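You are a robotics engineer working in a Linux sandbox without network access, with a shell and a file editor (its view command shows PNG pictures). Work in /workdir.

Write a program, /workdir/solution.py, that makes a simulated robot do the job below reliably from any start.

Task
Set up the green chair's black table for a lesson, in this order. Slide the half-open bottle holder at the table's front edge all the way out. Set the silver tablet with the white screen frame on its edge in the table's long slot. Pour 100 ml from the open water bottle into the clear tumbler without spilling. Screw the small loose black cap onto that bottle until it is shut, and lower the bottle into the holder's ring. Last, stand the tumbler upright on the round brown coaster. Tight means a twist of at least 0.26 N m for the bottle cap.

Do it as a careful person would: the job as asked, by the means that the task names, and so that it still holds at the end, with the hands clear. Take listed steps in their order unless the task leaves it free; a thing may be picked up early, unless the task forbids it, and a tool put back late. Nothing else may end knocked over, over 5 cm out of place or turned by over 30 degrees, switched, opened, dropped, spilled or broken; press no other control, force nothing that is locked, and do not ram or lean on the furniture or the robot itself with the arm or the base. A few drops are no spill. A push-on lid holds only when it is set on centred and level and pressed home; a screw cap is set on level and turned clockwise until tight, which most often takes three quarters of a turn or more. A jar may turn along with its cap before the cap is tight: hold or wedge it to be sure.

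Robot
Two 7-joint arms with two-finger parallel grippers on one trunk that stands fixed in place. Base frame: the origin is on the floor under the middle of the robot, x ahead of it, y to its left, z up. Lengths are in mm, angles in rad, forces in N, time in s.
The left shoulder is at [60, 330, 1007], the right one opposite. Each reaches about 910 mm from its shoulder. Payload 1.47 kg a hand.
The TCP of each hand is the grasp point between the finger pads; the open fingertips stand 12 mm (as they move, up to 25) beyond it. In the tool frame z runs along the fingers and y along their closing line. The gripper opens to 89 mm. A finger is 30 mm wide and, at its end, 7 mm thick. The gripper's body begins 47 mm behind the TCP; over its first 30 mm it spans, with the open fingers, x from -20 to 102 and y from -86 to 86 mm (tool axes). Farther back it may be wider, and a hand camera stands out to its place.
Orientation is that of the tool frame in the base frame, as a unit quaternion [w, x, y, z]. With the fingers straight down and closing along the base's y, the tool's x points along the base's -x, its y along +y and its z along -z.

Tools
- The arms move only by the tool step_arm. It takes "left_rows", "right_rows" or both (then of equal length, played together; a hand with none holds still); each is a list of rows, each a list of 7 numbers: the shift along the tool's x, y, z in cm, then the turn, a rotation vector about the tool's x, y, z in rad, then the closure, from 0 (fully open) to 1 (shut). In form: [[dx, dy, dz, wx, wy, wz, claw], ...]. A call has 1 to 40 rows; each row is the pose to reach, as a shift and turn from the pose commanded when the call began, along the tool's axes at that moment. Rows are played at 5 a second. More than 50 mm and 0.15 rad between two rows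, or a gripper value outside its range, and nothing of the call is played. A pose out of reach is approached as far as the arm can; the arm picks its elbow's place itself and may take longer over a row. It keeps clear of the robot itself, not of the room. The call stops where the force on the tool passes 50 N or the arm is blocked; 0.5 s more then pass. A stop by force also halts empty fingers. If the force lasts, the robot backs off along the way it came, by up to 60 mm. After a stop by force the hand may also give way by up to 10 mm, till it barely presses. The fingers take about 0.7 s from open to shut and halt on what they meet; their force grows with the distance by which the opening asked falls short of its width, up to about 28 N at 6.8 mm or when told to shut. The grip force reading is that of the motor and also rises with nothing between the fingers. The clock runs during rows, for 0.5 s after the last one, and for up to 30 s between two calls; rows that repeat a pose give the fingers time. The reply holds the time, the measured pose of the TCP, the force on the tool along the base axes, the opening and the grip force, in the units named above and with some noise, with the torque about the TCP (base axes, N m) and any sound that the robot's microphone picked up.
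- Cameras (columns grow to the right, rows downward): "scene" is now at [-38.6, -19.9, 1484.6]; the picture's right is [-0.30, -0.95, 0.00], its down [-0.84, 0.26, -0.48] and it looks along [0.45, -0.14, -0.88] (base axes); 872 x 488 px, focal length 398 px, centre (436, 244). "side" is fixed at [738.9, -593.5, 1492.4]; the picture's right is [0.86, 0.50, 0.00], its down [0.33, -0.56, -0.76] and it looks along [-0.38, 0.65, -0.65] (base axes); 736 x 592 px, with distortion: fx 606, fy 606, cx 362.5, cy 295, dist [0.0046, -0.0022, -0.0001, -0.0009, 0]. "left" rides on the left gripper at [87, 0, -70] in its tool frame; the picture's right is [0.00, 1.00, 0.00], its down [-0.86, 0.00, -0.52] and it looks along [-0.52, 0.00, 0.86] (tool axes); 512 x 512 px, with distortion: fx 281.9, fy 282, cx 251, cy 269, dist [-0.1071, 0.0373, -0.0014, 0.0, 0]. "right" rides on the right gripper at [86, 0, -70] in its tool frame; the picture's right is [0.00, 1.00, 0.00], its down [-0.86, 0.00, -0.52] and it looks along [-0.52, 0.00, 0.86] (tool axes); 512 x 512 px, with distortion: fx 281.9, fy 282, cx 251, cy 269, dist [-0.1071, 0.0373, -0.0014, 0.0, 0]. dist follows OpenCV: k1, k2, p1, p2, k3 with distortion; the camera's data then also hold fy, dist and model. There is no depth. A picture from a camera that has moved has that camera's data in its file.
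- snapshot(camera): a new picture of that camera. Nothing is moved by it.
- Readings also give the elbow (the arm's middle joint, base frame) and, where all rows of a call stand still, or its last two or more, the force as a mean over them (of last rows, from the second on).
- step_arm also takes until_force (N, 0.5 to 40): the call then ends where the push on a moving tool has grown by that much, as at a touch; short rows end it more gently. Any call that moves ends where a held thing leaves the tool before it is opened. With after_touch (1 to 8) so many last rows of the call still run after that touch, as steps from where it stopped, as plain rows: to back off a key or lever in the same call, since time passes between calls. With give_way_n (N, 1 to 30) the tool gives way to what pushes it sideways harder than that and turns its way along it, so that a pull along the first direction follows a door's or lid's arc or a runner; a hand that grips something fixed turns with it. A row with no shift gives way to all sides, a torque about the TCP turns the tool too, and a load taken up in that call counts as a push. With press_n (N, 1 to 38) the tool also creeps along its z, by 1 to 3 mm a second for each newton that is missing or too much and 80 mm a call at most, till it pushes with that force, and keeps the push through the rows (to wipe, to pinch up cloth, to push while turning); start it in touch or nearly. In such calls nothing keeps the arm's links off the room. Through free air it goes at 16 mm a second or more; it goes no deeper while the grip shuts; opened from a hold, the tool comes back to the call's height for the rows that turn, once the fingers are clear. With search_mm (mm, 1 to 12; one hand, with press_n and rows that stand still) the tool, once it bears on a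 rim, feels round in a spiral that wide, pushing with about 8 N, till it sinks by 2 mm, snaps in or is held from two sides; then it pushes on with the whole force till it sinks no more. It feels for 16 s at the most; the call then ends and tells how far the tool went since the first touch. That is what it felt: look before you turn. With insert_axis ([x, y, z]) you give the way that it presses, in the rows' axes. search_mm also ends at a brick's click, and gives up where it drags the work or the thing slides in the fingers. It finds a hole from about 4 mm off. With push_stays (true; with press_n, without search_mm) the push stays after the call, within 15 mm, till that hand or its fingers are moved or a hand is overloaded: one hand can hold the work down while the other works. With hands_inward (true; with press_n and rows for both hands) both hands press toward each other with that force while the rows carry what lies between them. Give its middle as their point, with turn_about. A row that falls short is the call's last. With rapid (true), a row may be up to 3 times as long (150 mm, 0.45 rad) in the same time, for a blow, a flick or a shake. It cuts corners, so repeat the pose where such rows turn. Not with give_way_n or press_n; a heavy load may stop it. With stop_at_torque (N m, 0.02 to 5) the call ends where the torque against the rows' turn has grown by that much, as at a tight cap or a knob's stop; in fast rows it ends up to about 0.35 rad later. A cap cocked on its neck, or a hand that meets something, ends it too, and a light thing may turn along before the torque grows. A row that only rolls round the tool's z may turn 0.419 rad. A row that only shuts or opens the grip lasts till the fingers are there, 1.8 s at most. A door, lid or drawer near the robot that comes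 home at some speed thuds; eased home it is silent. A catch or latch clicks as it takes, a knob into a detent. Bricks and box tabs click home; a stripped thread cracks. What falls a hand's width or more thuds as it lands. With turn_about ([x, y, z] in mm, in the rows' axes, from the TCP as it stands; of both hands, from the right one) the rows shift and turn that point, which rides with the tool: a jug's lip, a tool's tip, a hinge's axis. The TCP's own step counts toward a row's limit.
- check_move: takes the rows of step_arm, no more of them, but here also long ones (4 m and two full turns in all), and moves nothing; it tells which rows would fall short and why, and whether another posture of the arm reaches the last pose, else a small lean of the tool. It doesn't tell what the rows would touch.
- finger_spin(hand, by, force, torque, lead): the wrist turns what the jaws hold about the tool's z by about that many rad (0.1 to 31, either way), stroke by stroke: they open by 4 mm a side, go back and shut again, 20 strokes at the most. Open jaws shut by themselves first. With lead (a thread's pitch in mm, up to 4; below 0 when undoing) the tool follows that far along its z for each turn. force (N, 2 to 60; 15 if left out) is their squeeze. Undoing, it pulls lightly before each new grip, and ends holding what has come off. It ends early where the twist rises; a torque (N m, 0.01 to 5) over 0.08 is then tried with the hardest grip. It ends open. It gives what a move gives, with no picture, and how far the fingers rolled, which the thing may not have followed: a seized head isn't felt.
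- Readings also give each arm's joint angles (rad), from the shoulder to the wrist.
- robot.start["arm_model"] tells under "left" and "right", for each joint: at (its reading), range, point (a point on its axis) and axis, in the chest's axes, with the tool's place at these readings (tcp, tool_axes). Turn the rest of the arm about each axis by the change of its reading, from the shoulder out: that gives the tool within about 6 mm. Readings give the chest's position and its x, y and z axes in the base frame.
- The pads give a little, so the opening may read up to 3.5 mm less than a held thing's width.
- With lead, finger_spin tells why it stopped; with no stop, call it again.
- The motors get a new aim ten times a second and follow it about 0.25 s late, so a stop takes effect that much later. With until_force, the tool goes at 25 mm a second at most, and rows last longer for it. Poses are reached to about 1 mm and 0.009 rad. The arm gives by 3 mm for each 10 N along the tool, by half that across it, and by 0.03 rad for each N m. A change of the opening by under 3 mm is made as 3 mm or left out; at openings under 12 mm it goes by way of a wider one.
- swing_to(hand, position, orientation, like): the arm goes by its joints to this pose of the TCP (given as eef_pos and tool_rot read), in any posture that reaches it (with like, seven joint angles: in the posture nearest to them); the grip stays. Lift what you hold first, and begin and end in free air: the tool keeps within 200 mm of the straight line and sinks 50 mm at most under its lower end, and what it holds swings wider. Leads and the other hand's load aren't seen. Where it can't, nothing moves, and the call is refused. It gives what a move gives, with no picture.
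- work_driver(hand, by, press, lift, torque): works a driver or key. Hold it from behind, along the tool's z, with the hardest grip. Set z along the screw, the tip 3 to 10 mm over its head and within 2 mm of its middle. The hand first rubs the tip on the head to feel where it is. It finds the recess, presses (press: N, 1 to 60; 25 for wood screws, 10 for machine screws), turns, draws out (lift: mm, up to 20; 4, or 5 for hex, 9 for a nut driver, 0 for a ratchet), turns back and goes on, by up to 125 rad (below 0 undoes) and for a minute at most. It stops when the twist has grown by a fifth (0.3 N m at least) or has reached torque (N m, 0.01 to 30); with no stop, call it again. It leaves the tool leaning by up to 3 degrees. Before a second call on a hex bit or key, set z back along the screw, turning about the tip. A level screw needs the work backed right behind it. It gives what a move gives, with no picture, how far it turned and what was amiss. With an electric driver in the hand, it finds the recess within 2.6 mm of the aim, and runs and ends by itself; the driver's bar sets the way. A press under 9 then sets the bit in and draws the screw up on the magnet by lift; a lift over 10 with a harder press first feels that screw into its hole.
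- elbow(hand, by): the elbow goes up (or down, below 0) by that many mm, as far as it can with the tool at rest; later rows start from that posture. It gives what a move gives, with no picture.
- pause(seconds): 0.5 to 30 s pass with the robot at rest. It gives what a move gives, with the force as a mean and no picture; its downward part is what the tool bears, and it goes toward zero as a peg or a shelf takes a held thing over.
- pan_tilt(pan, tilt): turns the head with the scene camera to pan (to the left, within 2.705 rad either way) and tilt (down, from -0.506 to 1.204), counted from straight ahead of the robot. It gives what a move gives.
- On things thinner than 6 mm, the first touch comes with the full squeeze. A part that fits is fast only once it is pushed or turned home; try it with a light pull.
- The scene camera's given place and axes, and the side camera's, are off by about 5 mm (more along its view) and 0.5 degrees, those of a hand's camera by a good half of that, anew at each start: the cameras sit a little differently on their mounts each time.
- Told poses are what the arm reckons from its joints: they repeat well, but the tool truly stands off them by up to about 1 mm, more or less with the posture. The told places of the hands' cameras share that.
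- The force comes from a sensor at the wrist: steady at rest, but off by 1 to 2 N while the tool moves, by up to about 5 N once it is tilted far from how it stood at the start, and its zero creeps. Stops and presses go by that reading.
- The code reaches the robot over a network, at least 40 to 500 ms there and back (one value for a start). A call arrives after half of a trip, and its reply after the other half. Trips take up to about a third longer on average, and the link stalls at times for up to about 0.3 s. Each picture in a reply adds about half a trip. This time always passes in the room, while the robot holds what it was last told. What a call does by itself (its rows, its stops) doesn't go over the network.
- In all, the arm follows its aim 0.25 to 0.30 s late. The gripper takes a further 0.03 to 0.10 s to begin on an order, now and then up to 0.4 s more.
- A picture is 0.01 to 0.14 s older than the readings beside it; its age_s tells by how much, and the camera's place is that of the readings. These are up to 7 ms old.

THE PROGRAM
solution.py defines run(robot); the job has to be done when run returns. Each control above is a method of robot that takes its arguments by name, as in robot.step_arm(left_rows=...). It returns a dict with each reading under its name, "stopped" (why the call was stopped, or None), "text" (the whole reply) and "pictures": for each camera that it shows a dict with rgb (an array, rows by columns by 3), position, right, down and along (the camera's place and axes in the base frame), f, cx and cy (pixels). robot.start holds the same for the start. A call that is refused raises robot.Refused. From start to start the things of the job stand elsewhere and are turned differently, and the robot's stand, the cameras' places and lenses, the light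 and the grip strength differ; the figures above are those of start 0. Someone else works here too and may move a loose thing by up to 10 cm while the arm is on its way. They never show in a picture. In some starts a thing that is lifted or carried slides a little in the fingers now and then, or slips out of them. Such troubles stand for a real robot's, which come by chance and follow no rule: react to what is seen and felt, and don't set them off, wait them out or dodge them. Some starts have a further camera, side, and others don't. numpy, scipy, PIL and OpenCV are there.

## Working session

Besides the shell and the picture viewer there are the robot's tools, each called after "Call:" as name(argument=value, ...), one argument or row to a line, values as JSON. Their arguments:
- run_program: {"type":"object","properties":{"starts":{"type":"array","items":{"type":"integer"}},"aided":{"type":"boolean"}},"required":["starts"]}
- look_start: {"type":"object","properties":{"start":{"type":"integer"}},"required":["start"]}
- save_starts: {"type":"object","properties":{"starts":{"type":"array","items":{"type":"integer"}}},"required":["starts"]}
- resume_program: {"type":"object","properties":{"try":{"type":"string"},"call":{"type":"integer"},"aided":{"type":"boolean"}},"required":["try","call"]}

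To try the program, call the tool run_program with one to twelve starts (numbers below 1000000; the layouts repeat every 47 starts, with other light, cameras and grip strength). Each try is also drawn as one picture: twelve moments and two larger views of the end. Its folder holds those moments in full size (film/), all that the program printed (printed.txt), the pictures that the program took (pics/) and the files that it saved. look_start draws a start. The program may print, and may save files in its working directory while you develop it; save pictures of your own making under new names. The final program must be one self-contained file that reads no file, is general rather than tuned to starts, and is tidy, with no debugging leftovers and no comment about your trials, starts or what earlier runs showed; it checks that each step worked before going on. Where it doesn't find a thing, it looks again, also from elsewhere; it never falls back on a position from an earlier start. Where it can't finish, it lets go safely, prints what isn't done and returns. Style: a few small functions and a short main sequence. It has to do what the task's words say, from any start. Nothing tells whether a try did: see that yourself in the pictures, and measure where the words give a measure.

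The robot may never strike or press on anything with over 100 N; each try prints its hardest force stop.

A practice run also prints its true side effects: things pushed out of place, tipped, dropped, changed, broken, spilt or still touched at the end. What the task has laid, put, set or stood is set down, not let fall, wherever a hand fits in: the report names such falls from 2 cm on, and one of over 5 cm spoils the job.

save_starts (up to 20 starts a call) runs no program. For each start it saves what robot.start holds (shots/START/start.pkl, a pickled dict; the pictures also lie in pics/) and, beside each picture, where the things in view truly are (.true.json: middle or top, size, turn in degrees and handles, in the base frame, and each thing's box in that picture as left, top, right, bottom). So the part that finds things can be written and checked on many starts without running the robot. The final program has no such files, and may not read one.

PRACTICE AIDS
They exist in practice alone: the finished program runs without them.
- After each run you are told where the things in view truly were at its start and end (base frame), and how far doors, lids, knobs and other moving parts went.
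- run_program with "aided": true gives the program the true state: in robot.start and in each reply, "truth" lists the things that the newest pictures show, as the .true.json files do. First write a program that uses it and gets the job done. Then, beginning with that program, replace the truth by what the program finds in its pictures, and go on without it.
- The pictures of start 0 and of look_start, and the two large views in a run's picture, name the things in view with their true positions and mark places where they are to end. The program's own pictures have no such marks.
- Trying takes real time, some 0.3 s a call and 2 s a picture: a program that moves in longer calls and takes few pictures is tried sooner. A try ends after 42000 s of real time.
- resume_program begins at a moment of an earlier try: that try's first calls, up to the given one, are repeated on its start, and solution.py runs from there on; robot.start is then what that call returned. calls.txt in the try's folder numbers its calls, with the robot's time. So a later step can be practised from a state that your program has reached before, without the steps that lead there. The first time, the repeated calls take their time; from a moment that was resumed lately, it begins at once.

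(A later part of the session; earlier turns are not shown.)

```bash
    if t and ok: e = s.places[name][:2] - np.array(t.get('centre', t.get('top')))[:2]
    log(f'  see {name} {"".join(v.camera[0] for v in views)} span {span} score {search.scores[0]:.2f} {"ok" if ok else "NO"}', s.places.get(name), 'err', e, 'true', t and t.get('centre', t.get('top')), t and t.get('tilt')); return ok
search.scores = []
Scene.recognise = recognise
_water = water_in
def water_in(view, tumbler):
    v = _water(view, tumbler); log(f'  water {v:.1f}'); return v
_choose = Scene.choose
def choose(s, arm, options):
    t = time.time(); r = _choose(s, arm, options); i = [k for k, o in enumerate(options) if o[1] is r[0]][0]
    log(f'  choose {sys._getframe(1).f_code.co_name} option {i}/{len(options)} gap {options[i][0]:.0f} ({time.time() - t:.1f}s)'); return r
Scene.choose = choose
def print(*a, file=None, _p=print):
    if file: _p(*a, file=file)
    else: _p(*a); log('PRINT', *a)
def run(robot):
    spy = Spy(robot); scene = Scene(spy); first = 0
    if 'state' in CFG:
        st = pickle.load(open(CFG['state'], 'rb')); first = st['index']; scene.__dict__.update(st['scene'])
        for h in ('left', 'right'): getattr(scene, h).__dict__.update(st[h])
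    try:
        for index, (title, step) in enumerate(STEPS):
            if index < first or index > CFG.get('last', 9): continue
            log(f'== step {index} {title} at call {spy.n}')
            pickle.dump(dict(index=index, n=spy.n, model=spy.start['arm_model'], scene={k: v for k, v in scene.__dict__.items() if k not in ('robot', 'left', 'right')},
                             **{h: {k: v for k, v in getattr(scene, h).__dict__.items() if k != 'robot'} for h in ('left', 'right')}), open(f'state{index}.pkl', 'wb'))
            if CFG.get('once'):
                step(scene)
            elif not attempt(scene, title, step): print('Not done', title); break
        if 'after' in CFG: exec(open(CFG['after']).read(), globals(), dict(scene=scene, spy=spy))
    except Exception:
        log(traceback.format_exc()); print('EXC', traceback.format_exc().split('\n')[-2])
    pickle.dump(dict(pics=spy.pics, mounts=scene.mounts), open('pics.pkl', 'wb'))
E
cat > build.py <<'E'
# build.py final | dev [key=value ...]   (state=runs/X/stateN.pkl resumes; last=N; once=1; after=file)
import sys,glob,pickle,os
src=''.join(open(f).read() for f in sorted(glob.glob('/workdir/src/*.py')))
open('/workdir/prog.py','w').write(src)
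if sys.argv[1]=='dev':
    cfg={k:(int(v) if v.isdigit() else os.path.abspath(v)) for k,v in (a.split('=') for a in sys.argv[2:])}
    if 'state' in cfg: cfg['n']=pickle.load(open(cfg['state'],'rb'))['n']; print('resume at call',cfg['n'])
    src+=open('/workdir/dev_tail.py').read().replace('__CFG__',repr(cfg))
open('/workdir/solution.py','w').write(src); compile(src,'s','exec')
E
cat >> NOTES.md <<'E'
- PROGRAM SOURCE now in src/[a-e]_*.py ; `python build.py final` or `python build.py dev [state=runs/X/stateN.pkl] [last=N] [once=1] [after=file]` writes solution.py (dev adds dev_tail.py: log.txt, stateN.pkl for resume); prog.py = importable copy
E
python build.py dev once=1; cat > t3.py <<'E'
# dry check of planners with truth layouts
import prog as P, pickle, json, numpy as np, time, sys
from prog import *
class R: pass
for s in (0,24,26):
    r=R(); r.start=pickle.load(open(f'shots/{s}/start.pkl','rb')); sc=Scene(r)
    t=time.time(); print(sc.right.posture([(np.array([500,-100,1060.]),hand_axes(90,8)),(np.array([500,-100,830.]),hand_axes(90,8))]),sc.left.posture([(np.array([330,480,1100.]),hand_axes(-60,90))]),sc.right.posture([(np.array([330,-480,1100.]),hand_axes(60,90))]),time.time()-t)
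E
python t3.py
```

```text
[-0.15264672  0.04724243  0.13466459  2.20586163  1.44590847  1.49301963
 -2.24913292] [ 0.73027243 -0.91330053 -0.70622758  2.12868687 -0.55037038  1.75924364
 -0.91169062] [ 0.26126292 -0.68312874 -0.50521674  2.16008915 -0.31055967  1.59902149
 -1.20023999] 0.09468221664428711
[-0.15282013  0.0469068   0.13470811  2.20600867  1.44558774  1.49317668
 -2.24890333] [ 0.73022111 -0.91348378 -0.70569902  2.12873066 -0.55015968  1.75964248
 -0.91152824] [ 0.2611191  -0.68324201 -0.50513946  2.15955715 -0.31073602  1.59957181
 -1.20058072] 0.10254311561584473
[-0.15283457  0.04750852  0.13494478  2.20545389  1.44591196  1.49284159
 -2.24883051] [ 0.73031629 -0.91248963 -0.70639074  2.12843308 -0.54996275  1.75876926
 -0.91199835] [ 0.26125668 -0.68268902 -0.50543098  2.15952679 -0.31051559  1.59914736
 -1.20058078] 0.09273767471313477
```

```bash
cd /workdir && wc -l src/*.py && cat build.py dev_tail.py last.sh
```

```text
  121 src/a_geometry.py
  136 src/b_vision.py
  138 src/c_arm.py
  141 src/d_scene.py
  388 src/e_steps.py
  924 total
# build.py final | dev [key=value ...]   (state=runs/X/stateN.pkl resumes; last=N; once=1; after=file)
import sys,glob,pickle,os
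src=''.join(open(f).read() for f in sorted(glob.glob('/workdir/src/*.py')))
open('/workdir/prog.py','w').write(src)
if sys.argv[1]=='dev':
    cfg={k:(int(v) if v.isdigit() else os.path.abspath(v)) for k,v in (a.split('=') for a in sys.argv[2:])}
    if 'state' in cfg: cfg['n']=pickle.load(open(cfg['state'],'rb'))['n']; print('resume at call',cfg['n'])
    src+=open('/workdir/dev_tail.py').read().replace('__CFG__',repr(cfg))
open('/workdir/solution.py','w').write(src); compile(src,'s','exec')


# ================= DEV ONLY =================
import pickle, json, traceback, time, sys
np.set_printoptions(suppress=True, linewidth=200, precision=1)
CFG = __CFG__
def log(*a):
    with open('log.txt', 'a') as f: print(*a, file=f)
NM = {'bottle': 'water bottle', 'cap': 'bottle cap', 'tumbler': 'tumbler', 'coaster': 'coaster', 'tablet': 'tablet', 'table': 'green chair tablet slot', 'ring': 'green chair bottle holder ring'}
class Spy:
    def __init__(s, robot):
        s.r = robot; s.Refused = robot.Refused; s.start = dict(robot.start); s.n = CFG.get('n', 0); s.T = {}; s.pics = []
        if 'arm_model' not in s.start:
            s.start.update(robot.pause(seconds=.5)); s.n += 1
            s.start['arm_model'] = pickle.load(open(CFG['state'], 'rb'))['model']
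    def __getattr__(s, name):
        def f(**kw):
            try: r = getattr(s.r, name)(**kw)
            except s.Refused as e: log(f'#{s.n} REFUSED {name}', str(e)[:200]); s.n += 1; raise
            s.n += 1
            for t in r.get('truth', []): s.T[t['name']] = t
            if name == 'snapshot':
                s.pics.append((s.n, kw['camera'], dict(s.T))); return r
            h = kw.get('hand') or ('left' if 'left_rows' in kw else 'right'); who = sys._getframe(2).f_code.co_name; fr = sys._getframe(2)
            while fr.f_code.co_name in ('follow', 'call'): fr = fr.f_back
            o = {k: v for k, v in kw.items() if k in ('until_force', 'press_n', 'search_mm', 'by')}
            extra = [l for l in r['text'].split('\n') if not l.startswith(('left_', 'right_', 'chest', 'head', 'time', 'stopped', 'truth'))] if 'search_mm' in kw or name == 'finger_spin' else ''
            log(f"#{s.n} {r['time']:.0f}s {fr.f_back.f_code.co_name}/{fr.f_code.co_name} {h[0]}", r[h + '_eef_pos'], 'F', r[h + '_ft_force'], 'w', r[h + '_width'], 'q', np.array(r[h + '_joint angles']), o or '', extra, (r['stopped'] or '')[:110])
            return r
        return f
_rec = Scene.recognise
_search = search
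def search(*a, **k):
    r = _search(*a, **k); search.scores.append(r[1]); return r
def recognise(s, name, views, centre, span, least):
    search.scores = []; ok = _rec(s, name, views, centre, span, least); t = s.robot.T.get(NM[name]); e = ''
    if t and ok: e = s.places[name][:2] - np.array(t.get('centre', t.get('top')))[:2]
    log(f'  see {name} {"".join(v.camera[0] for v in views)} span {span} score {search.scores[0]:.2f} {"ok" if ok else "NO"}', s.places.get(name), 'err', e, 'true', t and t.get('centre', t.get('top')), t and t.get('tilt')); return ok
search.scores = []
Scene.recognise = recognise
_water = water_in
def water_in(view, tumbler):
    v = _water(view, tumbler); log(f'  water {v:.1f}'); return v
_choose = Scene.choose
def choose(s, arm, options):
    t = time.time(); r = _choose(s, arm, options); i = [k for k, o in enumerate(options) if o[1] is r[0]][0]
    log(f'  choose {sys._getframe(1).f_code.co_name} option {i}/{len(options)} gap {options[i][0]:.0f} ({time.time() - t:.1f}s)'); return r
Scene.choose = choose
def print(*a, file=None, _p=print):
    if file: _p(*a, file=file)
    else: _p(*a); log('PRINT', *a)
def run(robot):
    spy = Spy(robot); scene = Scene(spy); first = 0
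    if 'state' in CFG:
        st = pickle.load(open(CFG['state'], 'rb')); first = st['index']; scene.__dict__.update(st['scene'])
        for h in ('left', 'right'): getattr(scene, h).__dict__.update(st[h])
    try:
        for index, (title, step) in enumerate(STEPS):
            if index < first or index > CFG.get('last', 9): continue
            log(f'== step {index} {title} at call {spy.n}')
            pickle.dump(dict(index=index, n=spy.n, model=spy.start['arm_model'], scene={k: v for k, v in scene.__dict__.items() if k not in ('robot', 'left', 'right')},
                             **{h: {k: v for k, v in getattr(scene, h).__dict__.items() if k != 'robot'} for h in ('left', 'right')}), open(f'state{index}.pkl', 'wb'))
            if CFG.get('once'):
                step(scene)
            elif not attempt(scene, title, step): print('Not done', title); break
        if 'after' in CFG: exec(open(CFG['after']).read(), globals(), dict(scene=scene, spy=spy))
    except Exception:
        log(traceback.format_exc()); print('EXC', traceback.format_exc().split('\n')[-2])
    pickle.dump(dict(pics=spy.pics, mounts=scene.mounts), open('pics.pkl', 'wb'))
d=$(ls -d /workdir/runs/* | tail -1); echo $d; cut -c1-${1:-230} $d/log.txt
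```

```bash
cd /workdir && cat src/a_geometry.py src/b_vision.py
```

```text
"""Sets up the chair's table for a lesson: holder out, tablet in its slot, 100 ml poured, bottle shut and
stowed, tumbler on its coaster.

Lengths are in mm and angles in degrees. A place is (x, y, turn) in the base frame; a pose is (position, axes).
The table's own frame lies in the middle of its slot, with x away from the robot and y along the slot.
"""
import itertools

import cv2
import numpy as np
from scipy.optimize import least_squares
from scipy.spatial.transform import Rotation

UP = np.array([0., 0., 1.])
TOP = 770.  # height of the table top
HIGH = TOP + 290  # an empty hand travels freely at this height
SLOT_DEPTH = 13
RING_Y, RING_OUT, RING_FLOOR = 250., -75., TOP - 60  # the holder's ring in the table's frame
TABLET_WIDTH, TABLET_LENGTH = 137.6, 212.8
BOTTLE_HEIGHT, SHUT_HEIGHT, MOUTH_RADIUS = 174, 178, 13
TUMBLER_HEIGHT = 92
TIPS = 24  # how far the shut fingertips stand beyond the TCP
PORTION = 100.  # ml
TWIST = .38  # N m


class Failure(Exception):
    """A step did not work out as it should."""


def require(condition, complaint):
    if not condition:
        raise Failure(complaint)


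# ---------------------------------------------------------------- geometry

def turn(vector):
    return cv2.Rodrigues(np.radians(np.asarray(vector, float)))[0]


def turn_of(axes):
    return np.degrees(Rotation.from_matrix(axes).as_rotvec())


def yaw(angle):
    return turn(UP * angle)


def heading(azimuth):
    return yaw(azimuth)[:, 0]


def spot(place, z):
    return np.array([place[0], place[1], z], float)


def apart(place, other):
    return np.hypot(place[0] - other[0], place[1] - other[1])


def hand_axes(azimuth, pitch, roll=0):
    """The fingers point along the azimuth, that far below level. At roll 0 the camera is on top."""
    return yaw(azimuth) @ turn([0, pitch, 0]) @ np.array([[0., 0, 1], [0, -1, 0], [1, 0, 0]]) @ yaw(roll)


def between(first, last, fractions=np.linspace(0, 1, 9)):
    swing = turn_of(first[1].T @ last[1])
    return [(first[0] + (last[0] - first[0]) * part, first[1] @ turn(swing * part)) for part in fractions]


def outline(half_x, half_y, corner, z, centre=(0, 0), spacing=3.):
    """Points and outward normals along a level rectangle with round corners."""
    angle = np.linspace(0, 2 * np.pi, 4 * int(corner / spacing * 1.6 + 1), endpoint=False)
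    angle += angle[1] / 2
    inner = np.array([half_x, half_y]) - corner
    normals = [np.c_[np.cos(angle), np.sin(angle)]]
    points = [np.sign(normals[0]) * inner + corner * normals[0]]
    for normal in np.array([[1., 0], [-1, 0], [0, 1], [0, -1]]):
        length = abs(normal[::-1]) @ inner
        along = np.arange(spacing / 2 - length, length, spacing)[:, None] * normal[::-1]
        points.append(normal * [half_x, half_y] + along)
        normals.append(normal + 0 * along)
    points, normals = np.vstack(points) + centre, np.vstack(normals)
    return np.c_[points, np.full(len(points), z)], np.c_[normals, np.zeros(len(points))]


def circle(radius, z, spacing=1.):
    return outline(radius, radius, radius, z, spacing=spacing)


def placed(shape, place):
    """An outline at a place, which may go on with a rise and two tilts."""
    rise, *tilts = place[3:] if len(place) > 3 else (0, 0, 0)
    axes = yaw(place[2]) @ turn([*tilts, 0])
    return (shape[0] - TOP * UP) @ axes.T + spot(place, TOP + rise), shape[1] @ axes.T


def hand_points(opening):
    """Points that fill the hand, in the tool frame: fingers, links, body, plug, camera and wrist."""
    half = opening / 2
    boxes = [((-15, 15), (half, half + 12), (-30, 20)), ((-15, 15), (half, half + 42), (-80, -45)),
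             ((-24, 24), (0, 62), (-75, -47)), ((-37, 37), (0, 65), (-150, -75)), ((-55, -35), (0, 20), (-120, -82)),
             ((37, 112), (0, 22), (-98, -66)), ((-42, 42), (0, 42), (-290, -150))]
    points = np.array([point for box in boxes for point in itertools.product(*(np.linspace(*side, 4) for side in box))])
    return np.vstack([points, points * [1, -1, 1]])


SHAPES = {
    'table': [outline(202.1, 274.8, 28.4, TOP, (174.7, 65.4), 6), outline(7.3, 169, 3, TOP, spacing=4)],
    'tablet': [outline(61, 96.5, 1, TOP + 9.8), outline(TABLET_WIDTH / 2, TABLET_LENGTH / 2, 8, TOP + 9.8)],
    'ring': [circle(38, TOP - 8)],
    'bottle': [circle(17.3, TOP + 158), circle(14, TOP + 158), circle(MOUTH_RADIUS, TOP + 173)],
    'tumbler': [circle(38.7, TOP + 91)],
    'cap': [circle(16.2, TOP + 15)],
    'coaster': [circle(50.7, TOP + 5.5)]}
BRIGHT_OUTSIDE = {'table': (1, 1), 'tablet': (1, -1)}  # for each outline, the side that is the brighter one
BULK = {'bottle': [(36, 115), (28, 135), (19, SHUT_HEIGHT)], 'tumbler': [(40, TUMBLER_HEIGHT)],
        'cap': [(17, 16)], 'coaster': [(51, 6)]}  # upright cylinders: radius, height


# ---------------------------------------------------------------- vision

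class View:
    """A picture, with its camera's place and focal length corrected by the errors of the mount."""

    def __init__(self, camera, picture, mount):
        self.camera, self.picture = camera, picture
        self.grey = cv2.GaussianBlur(picture['rgb'].astype(np.float32).mean(2), (0, 0), .7)
        self.correct(mount)

    def correct(self, mount):
        told = self.picture
        axes = np.c_[told['right'], told['down'], told['along']]
        self.position, self.axes = told['position'] + axes @ mount[:3], axes @ turn(mount[3:6])
        self.focal = np.array([told['f'], told.get('fy', told['f'])]) * (1 + mount[6] / 100)
        self.bloom = mount[7]

    def project(self, points):
        local = (points - self.position) @ self.axes
        depth = np.maximum(local[..., 2], 1e-3)
        x, y = np.clip(local[..., 0] / depth, -2, 2), np.clip(local[..., 1] / depth, -2, 2)
        k1, k2, p1, p2, k3 = self.picture.get('dist', np.zeros(5))
        r2 = x * x + y * y
        gain = 1 + r2 * (k1 + r2 * (k2 + r2 * k3))
        bent = np.stack([x * gain + 2 * p1 * x * y + p2 * (r2 + 2 * x * x),
                         y * gain + 2 * p2 * x * y + p1 * (r2 + 2 * y * y)], -1)
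        return bent * self.focal + [self.picture['cx'], self.picture['cy']]

    def read(self, pixels):
        return cv2.remap(self.grey, pixels.astype(np.float32), None, cv2.INTER_CUBIC, borderValue=np.nan)

    def edges(self, points, normals, sign, reach):
        """The strongest step in brightness across an outline near each of its points: found, where, which way."""
        pixels = self.project(points)
        along = self.project(points + np.cross(UP, normals)) - pixels
        across = np.c_[-along[:, 1], along[:, 0]] / (np.linalg.norm(along, axis=1)[:, None] + 1e-9)
        across *= np.sign(((self.project(points + normals) - pixels) * across).sum(1))[:, None]
        offsets = np.arange(-reach - 1, reach + 1.01, .25)
        profile = self.read(pixels[:, None] + offsets[:, None] * across[:, None])
        step = np.nan_to_num(sign * (profile[:, 6:] - profile[:, :-6]))
        best = step.argmax(1)
        near = abs(np.arange(step.shape[1]) - best[:, None]) < 7
        weight = np.maximum(step - .6 * step.max(1, keepdims=True), 0) * near
        shift = weight @ offsets[3:-3] / (weight.sum(1) + 1e-9)
        found = (step.max(1) > 6) & (best > 0) & (best < step.shape[1] - 1) & ~np.isnan(profile).any(1)
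        return found, pixels + shift[:, None] * across, across


def match(view, shape, centre, span, cell, turns):
    """How well the picture's edges run along a level outline, for each turn and each place on a grid."""
    size = int(np.linalg.norm(shape[0][:, :2], axis=1).max() / cell) + 3
    steps = int(span / cell)
    offsets = np.arange(-steps - size, steps + size + 1) * cell
    x, y = np.meshgrid(centre[0] + offsets, centre[1] + offsets, indexing='ij')
    flat = view.read(view.project(np.dstack([x, y, 0 * x + shape[0][0, 2]])))
    gx, gy = np.gradient(cv2.GaussianBlur(flat, (0, 0), .6))
    power = gx * gx + gy * gy
    if not np.isnan(power).all():
        power += 3 * np.nanmedian(power) + .1
    fields = [np.nan_to_num(field / power) for field in (gx * gx - gy * gy, 2 * gx * gy)]
    scores = np.zeros((len(turns), 2 * steps + 1, 2 * steps + 1))
    for score, angle in zip(scores, turns):
        points, normals = placed(shape, (0, 0, angle))
        nx, ny = normals.T[:2]
        for field, weights in zip(fields, (nx * nx - ny * ny, 2 * nx * ny)):
            template = np.zeros((2 * size + 1, 2 * size + 1), np.float32)
            np.add.at(template, tuple(np.round(points[:, :2] / cell).astype(int).T + size), weights / len(weights))
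            score += cv2.matchTemplate(field, template, cv2.TM_CCORR)
    return scores


def search(views, shapes, centre, span, cell, turns=(0,)):
    """The place at which the outlines fit the views best, and how well they fit there, from 0 to 1."""
    scores = np.mean([match(view, shape, centre, span, cell, turns) for view in views for shape in shapes], 0)
    which, *peak = np.unravel_index(scores.argmax(), scores.shape)
    plane = cv2.GaussianBlur(scores[which], (0, 0), 1)
    grid = np.indices(plane.shape)
    weight = np.maximum(plane - .8 * plane[tuple(peak)], 1e-9) * (np.hypot(grid[0] - peak[0], grid[1] - peak[1]) < 3.5)
    middle = (grid * weight).sum((1, 2)) / weight.sum()
    return np.r_[centre[:2] + (middle - len(plane) // 2) * cell, turns[which]], scores.max()


def refine(views, places, mounts=()):
    """Moves the table or the tablet, and the cameras' mounts if given, until the outlines lie on the edges seen."""
    loose = {'table': [50, 50, 20, .01, .01, .01], 'tablet': [50, 50, 20, .5, .3, 1]}
    start = np.concatenate([np.r_[place[:3], 0, 0, 0] for place in places.values()] + [mounts[name] for name in mounts])
    spread = np.concatenate([loose[name] for name in places] + [[3, 3, 3, .3, .3, .3, .7, .3]] * len(mounts))

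    def unpack(state):
        count = 6 * len(places)
        return dict(zip(places, state[:count].reshape(-1, 6))), dict(zip(mounts, state[count:].reshape(-1, 8)))

    def outlines(state):
        new_places, new_mounts = unpack(state)
        for view in views:
            if mounts:
                view.correct(new_mounts[view.camera])
            for name, place in new_places.items():
                for shape, sign in zip(SHAPES[name], BRIGHT_OUTSIDE[name]):
                    points, normals = placed(shape, place)
                    if shape is SHAPES['table'][0]:  # a side that faces the camera shows its lower edge
                        points[((view.position - points) * normals).sum(1) > 0, 2] -= 16.6
                    yield view, points, normals, sign

    def errors(state):
        misses = np.concatenate([((view.project(points) - pixels) * across).sum(1)[found] + sign * view.bloom
                                 for (view, points, _, sign), (found, pixels, across) in zip(outlines(state), seen)])
        damped = np.sign(misses) * reach / 5 * np.sqrt(np.log1p((5 * misses / reach) ** 2))
        return np.r_[damped, .7 * (state - start) / spread]

    state = start
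    for reach in (8, 4, 2, 1.5):
        seen = [view.edges(points, normals, sign, reach) for view, points, normals, sign in outlines(state)]
        state = least_squares(errors, state, x_scale='jac', max_nfev=5).x
    return unpack(state)


def water_in(view, tumbler):
    """The ml in the tumbler, from the height of the light band that the water makes on its near wall."""
    def radius(height):
        return 32.2 + .06 * height

    heights = np.arange(2, 72, .25)
    towards = view.position - spot(tumbler, 0)
    angles = np.arctan2(towards[1], towards[0]) + np.radians(np.linspace(-40, 40, 41))
    wall = np.dstack([tumbler[0] + np.outer(radius(heights), np.cos(angles)),
                      tumbler[1] + np.outer(radius(heights), np.sin(angles)), TOP + heights[:, None] + 0 * angles])
    grey = np.nan_to_num(view.read(view.project(wall)))
    step, heights = np.median(grey[8:] - grey[:-8], 1), heights[4:-4]
    floor = np.argmax(step * (heights < 18))
    level = floor + np.argmin(step[floor:])
    if step[floor] < 5 or step[level] > -.15 * step[floor]:
        return 0.
    return np.pi * (radius(heights[floor:level]) ** 2).sum() * .25 / 1000
```

```bash
cd /workdir && cat src/c_arm.py src/d_scene.py
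```

```text
# ---------------------------------------------------------------- arms

class Arm:
    """One arm: its last readings, its kinematics and its moves."""

    def __init__(self, robot, name):
        self.robot, self.name = robot, name
        self.claw, self.load, self.origin, self.way_out = 0., None, None, np.zeros(3)
        model, chest = robot.start['arm_model'][name], np.array(robot.start['chest position'])
        self.zero, (self.lowest, self.highest) = np.array(model['at']), np.array(model['range']).T
        self.pivots, self.hinges = np.array(model['point']) + chest, np.array(model['axis'])
        self.tool = np.array(model['tcp']) + chest, np.array(model['tool_axes']).T
        self.note(robot.start)

    def note(self, reply):
        self.position, quaternion, self.joints, self.width, self.force = (
            np.array(reply[f'{self.name}_{key}']) for key in ('eef_pos', 'tool_rot', 'joint angles', 'width', 'ft_force'))
        self.axes = Rotation.from_quat(np.roll(quaternion, -1)).as_matrix()
        self.pose = self.position, self.axes

    def call(self, control, **arguments):
        reply = getattr(self.robot, control)(**arguments)
        self.note(reply)
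        return reply

    def forward(self, joints):
        """The tool's pose at these joint angles, and how each joint moves it."""
        axes, shift, pivots, hinges = np.eye(3), np.zeros(3), [], []
        for pivot, hinge, angle in zip(self.pivots, self.hinges, joints - self.zero):
            pivots.append(axes @ pivot + shift)
            hinges.append(axes @ hinge)
            axes = axes @ cv2.Rodrigues(hinge * angle)[0]
            shift = pivots[-1] - axes @ pivot
        position = axes @ self.tool[0] + shift
        return position, axes @ self.tool[1], np.c_[np.cross(hinges, position - np.array(pivots)) / 300, hinges].T

    def inverse(self, pose, joints):
        """Joint angles for a pose, with the elbow kept up and the joints off their limits, or None."""
        for step in range(70):
            position, axes, jacobian = self.forward(joints)
            error = np.r_[(pose[0] - position) / 300, cv2.Rodrigues(pose[1] @ axes.T)[0].ravel()]
            if step > 12 and np.linalg.norm(error) < .005:
                return joints
            solver = jacobian.T @ np.linalg.inv(jacobian @ jacobian.T + 1e-3 * np.eye(6))
            wish = -.2 * joints * (np.arange(7) == 2) * (step < 40)
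            change = solver @ (error - jacobian @ wish) + wish
            joints = np.clip(joints + change / max(1, abs(change).max() / .3), self.lowest + [.1, .1, .1, .5, .1, .1, .1],
                             self.highest - .1)
        return None

    def posture(self, poses):
        """Joint angles for the first pose from which the arm can go on through all the others, or None."""
        best, most = None, 0
        reach = poses[0][0] - 250 * poses[0][1][:, 2] - self.pivots[1]
        for wrist, roll in itertools.product((0, 1.5, -1.5), (-1.7, 1.7)):
            track = [np.array([np.arctan2(reach[1], reach[0]), .2, 0, 1.6, wrist, 1.3, roll])]
            for pose in poses:
                if track[-1] is not None:
                    track.append(self.inverse(pose, track[-1]))
            if track[-1] is not None:
                room = np.minimum(track[1:] - self.lowest, self.highest - track[1:]).min() + .1 * track[1][5]
                if room > most:
                    best, most = track[1], room
        return best

    def follow(self, poses, **options):
        """Goes through the poses at five a second. Returns why the arm stopped early, or None."""
        for first in range(0, len(poses), 40):
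            rows = [[*(position - self.position) @ self.axes / 10, *np.radians(turn_of(self.axes.T @ axes)), self.claw]
                    for position, axes in poses[first:first + 40]]
            stopped = self.call('step_arm', **{f'{self.name}_rows': np.array(rows).tolist()}, **options)['stopped']
            if stopped:
                return stopped
        return None

    def move(self, position, axes=None, speed=130):
        """Goes straight to a pose, easing in and out."""
        axes = self.axes if axes is None else axes
        length = max(np.linalg.norm(position - self.position), 5.5 * np.linalg.norm(turn_of(self.axes.T @ axes)))
        count = int(np.ceil(5 * length / speed)) + 1
        stopped = self.follow(between(self.pose, (position, axes), np.sin(np.arange(1, count + 1) / count * np.pi / 2) ** 2))
        require(not stopped, f'the {self.name} arm was stopped: {stopped}')
        require(np.linalg.norm(position - self.position) < 8, f'the {self.name} arm fell short')

    def feel(self, shift, force, speed=15):
        """Shifts slowly until the push on the hand has grown by the force. Returns whether it did."""
        count = int(np.ceil(5 * np.linalg.norm(shift) / speed))
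        poses = between(self.pose, (self.position + shift, self.axes), np.arange(1, count + 1) / count)
        return bool(self.follow(poses, until_force=force))

    def grip(self, opening):
        self.claw = float(np.clip(1 - opening / 89, 0, 1))
        self.follow([self.pose] * 2)

    def withdraw(self):
        """Backs away from the last thing touched and rises above the table."""
        if self.way_out.any():
            self.move(self.position + self.way_out, speed=70)
        self.way_out = np.zeros(3)
        if self.position[2] < HIGH - 20:
            self.move(spot(self.position, HIGH))

    def travel(self, poses):
        """Takes the empty hand over the table to above the first pose, in a posture that suits them all."""
        above = spot(poses[0][0], max(HIGH, poses[0][0][2])), poses[0][1]
        joints = self.posture([above, *poses])
        require(joints is not None, f'the {self.name} arm has no posture for the move')
        self.withdraw()
        try:
            self.call('swing_to', hand=self.name, position=above[0].tolist(), like=joints.tolist(),
                      orientation=np.roll(Rotation.from_matrix(above[1]).as_quat(), 1).tolist())
        except self.robot.Refused:
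            self.move(*above)

    def park(self):
        side = np.sign(self.pivots[1][1])
        place = np.array([330, 480 * side, HIGH + 40])
        if np.linalg.norm(self.position - place) > 20:
            self.travel([(place, hand_axes(-60 * side, 90))])

    def take(self, name, place, widths):
        """Shuts the fingers on a thing and notes its bulk in the tool frame."""
        self.grip(0)
        if not widths[0] < self.width < widths[1]:
            self.grip(89)
            raise Failure(f'the {name} is not between the fingers')
        rims = [circle(radius, z, 20)[0] for radius, height in BULK.get(name, [(1, 0)]) for z in (TOP, TOP + height)]
        self.load, self.origin = (name, (np.vstack(rims) + spot(place, 0) - self.position) @ self.axes), self.pose
        self.held_width = self.width

    def holds(self):
        return self.load is not None and abs(self.width - self.held_width) < 5

    def release(self, opening=89):
        self.load = None
        self.grip(opening)


# ---------------------------------------------------------------- what the robot knows of the scene

class Scene:
    """The two arms, the cameras' mounts and the last seen place of each thing."""

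    def __init__(self, robot):
        self.robot, self.left, self.right = robot, Arm(robot, 'left'), Arm(robot, 'right')
        self.mounts = {camera: np.zeros(8) for camera in ('left', 'right', 'scene')}
        self.places = {}
        self.tablet_edge = None  # the upper edge, once the tablet stands in the slot: middle, in the table's frame

    def look(self, *cameras):
        return [View(camera, self.robot.snapshot(camera=camera)['pictures'][camera], self.mounts[camera])
                for camera in cameras]

    def on_table(self, x, y, height=0):
        table = self.places['table']
        return spot(table, TOP) + yaw(table[2]) @ [x, y, height]

    def in_table(self, points):
        table = self.places['table']
        return (points - spot(table, TOP)) @ yaw(table[2])

    def hand_axes(self, azimuth, pitch, roll=0):
        return hand_axes(self.places['table'][2] + azimuth, pitch, roll)

    def overlook(self, arm, stand, target, azimuth):
        """Puts a hand high over the table, as near to the stand as it easily gets, pointing at the target."""
        position = self.on_table(*stand, HIGH + 20 - TOP)
        reach = position[:2] - arm.pivots[1][:2]
        position[:2] -= reach * max(0, 1 - 500 / np.linalg.norm(reach))
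        towards = self.on_table(*target) - position
        lean = np.cross(-UP, towards) / np.linalg.norm(towards)
        arm.travel([(position, turn(np.degrees(lean)) @ self.hand_axes(azimuth, 90))])

    def tour(self, shift=0):
        """Four views of the table from the left hand."""
        views = []
        for stand, azimuth in (((110, 150), 170), ((170, 90), -90), ((220, 170), 0), ((150, 230), 80)):
            self.overlook(self.left, np.add(stand, shift), (190, 140), azimuth)
            views += self.look('left')
        return views

    def recognise(self, name, views, centre, span, least):
        """Notes the place of a thing if the views show it within the span."""
        if name in BRIGHT_OUTSIDE:
            turns = np.arange(-45, 46, 3.) if span > 30 else self.places[name][2] + np.arange(-3., 4, 1.5)
            place, score = search(views, SHAPES[name], centre, span, 4 if span > 30 else 2, turns)
            if score > least:
                self.places[name] = refine(views, {name: place})[0][name][:3]
        else:
            place, score = search(views, SHAPES[name], centre, span, 1.5)
            if score > least:
                self.places[name] = search(views, SHAPES[name], place, 5, .6)[0]
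        return score > least

    def confirm(self, name, views, span=12):
        """Whether the views show a thing about where it was; its place is brought up to date."""
        return name in self.places and self.recognise(name, views, self.places[name], span, .3)

    def find(self, name, views=()):
        """Looks for a thing all over the table: in the views given, then from more and more sides."""
        for shift in (None, 0, (60, -70), (-40, 70)):
            views = views if shift is None else self.tour(shift)
            if views and self.recognise(name, views, self.on_table(175, 65), 330, .4):
                return
        raise Failure(f'the {name} is not to be seen')

    def locate(self, *names):
        """Brings the places of the table and of these things up to date, and leaves the left hand watching."""
        self.overlook(self.left, (150, 230), (190, 140), 80)
        views = self.look('left')
        require(self.confirm('table', views + self.look('scene'), 30), 'the table is not to be seen')
        for name in names:
            if not self.confirm(name, views):
                self.find(name)

    def obstacles(self, ignore):
        """Upright cylinders (x, y, radius, top) that hold all that stands on the table."""
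        cylinders = [(*self.places[name][:2], radius, TOP + height) for name in BULK
                     if name in self.places and name not in ignore for radius, height in BULK[name]]
        if self.tablet_edge is not None:
            x, y, height = self.tablet_edge
            cylinders += [(*self.on_table(x * part, y + along)[:2], 10, TOP + height * part)
                          for part in (.4, .7, 1) for along in np.linspace(-100, 100, 11)]
        return np.array(cylinders).reshape(-1, 4)

    def clearance(self, poses, points, ignore=()):
        """The least gap between points that ride with the tool and the things on the table."""
        cloud = np.vstack([position + points @ axes.T for position, axes in poses])
        x, y, radius, top = self.obstacles(ignore).T[:, :, None]
        return np.maximum(np.hypot(cloud[:, 0] - x, cloud[:, 1] - y) - radius, cloud[:, 2] - top).min(initial=100)

    def choose(self, arm, options):
        """Of (gap, poses, ...) in order of liking, the first that is roomy, or else the roomiest, within reach."""
        for option in sorted(options, key=lambda option: -min(option[0], 22)):
            poses = option[1]
            if option[0] > 2 and arm.posture([(spot(poses[0][0], HIGH), poses[0][1]), *poses]) is not None:
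                return option[1:]
        raise Failure(f'the {arm.name} hand finds no room')

    def approach(self, arm, name, poses, cameras):
        """Goes through the poses, which end at a thing, making sure on the way that it has not been moved."""
        planned = self.places[name]
        for position, axes in poses:
            if not self.confirm(name, self.look(*cameras)):
                self.places.pop(name)
                raise Failure(f'the {name} is no longer where it was')
            shift = spot(self.places[name] - planned, 0)
            arm.move(position + shift, axes, speed=110 if position is poses[0][0] else 50)
            arm.way_out = poses[0][0] + shift - arm.position

    def carry(self, arm, position, axes):
        """Carries the load to a pose, no higher than the things in the way ask for."""
        name, load = arm.load
        points = np.vstack([hand_points(arm.width), load])
        for z in max(arm.position[2], position[2]) + np.arange(0, 181, 20):
            level = (spot(arm.position, z), arm.axes), (spot(position, z), axes)
            if self.clearance(between(*level), points, [name]) > 8:
                break
        for pose in (*level, (position, axes)):
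            if np.linalg.norm(pose[0] - arm.position) > 2 or pose is level[1]:
                arm.move(*pose, speed=70)
                require(arm.holds(), f'the {name} slipped out')

    def let_go(self):
        """Puts back what the hands hold and takes them clear."""
        for arm in (self.left, self.right):
            try:
                if arm.holds() and np.linalg.norm(arm.position - arm.origin[0]) > 10:
                    arm.move(arm.position, arm.origin[1], speed=70)
                    self.carry(arm, arm.origin[0] + 20 * UP, arm.origin[1])
                    arm.feel(-30 * UP, 2.5)
                if arm.load is not None:
                    arm.release()
                arm.withdraw()
                arm.park()
            except (Failure, self.robot.Refused) as trouble:
                print(f'Could not clear the {arm.name} hand: {trouble}')
```

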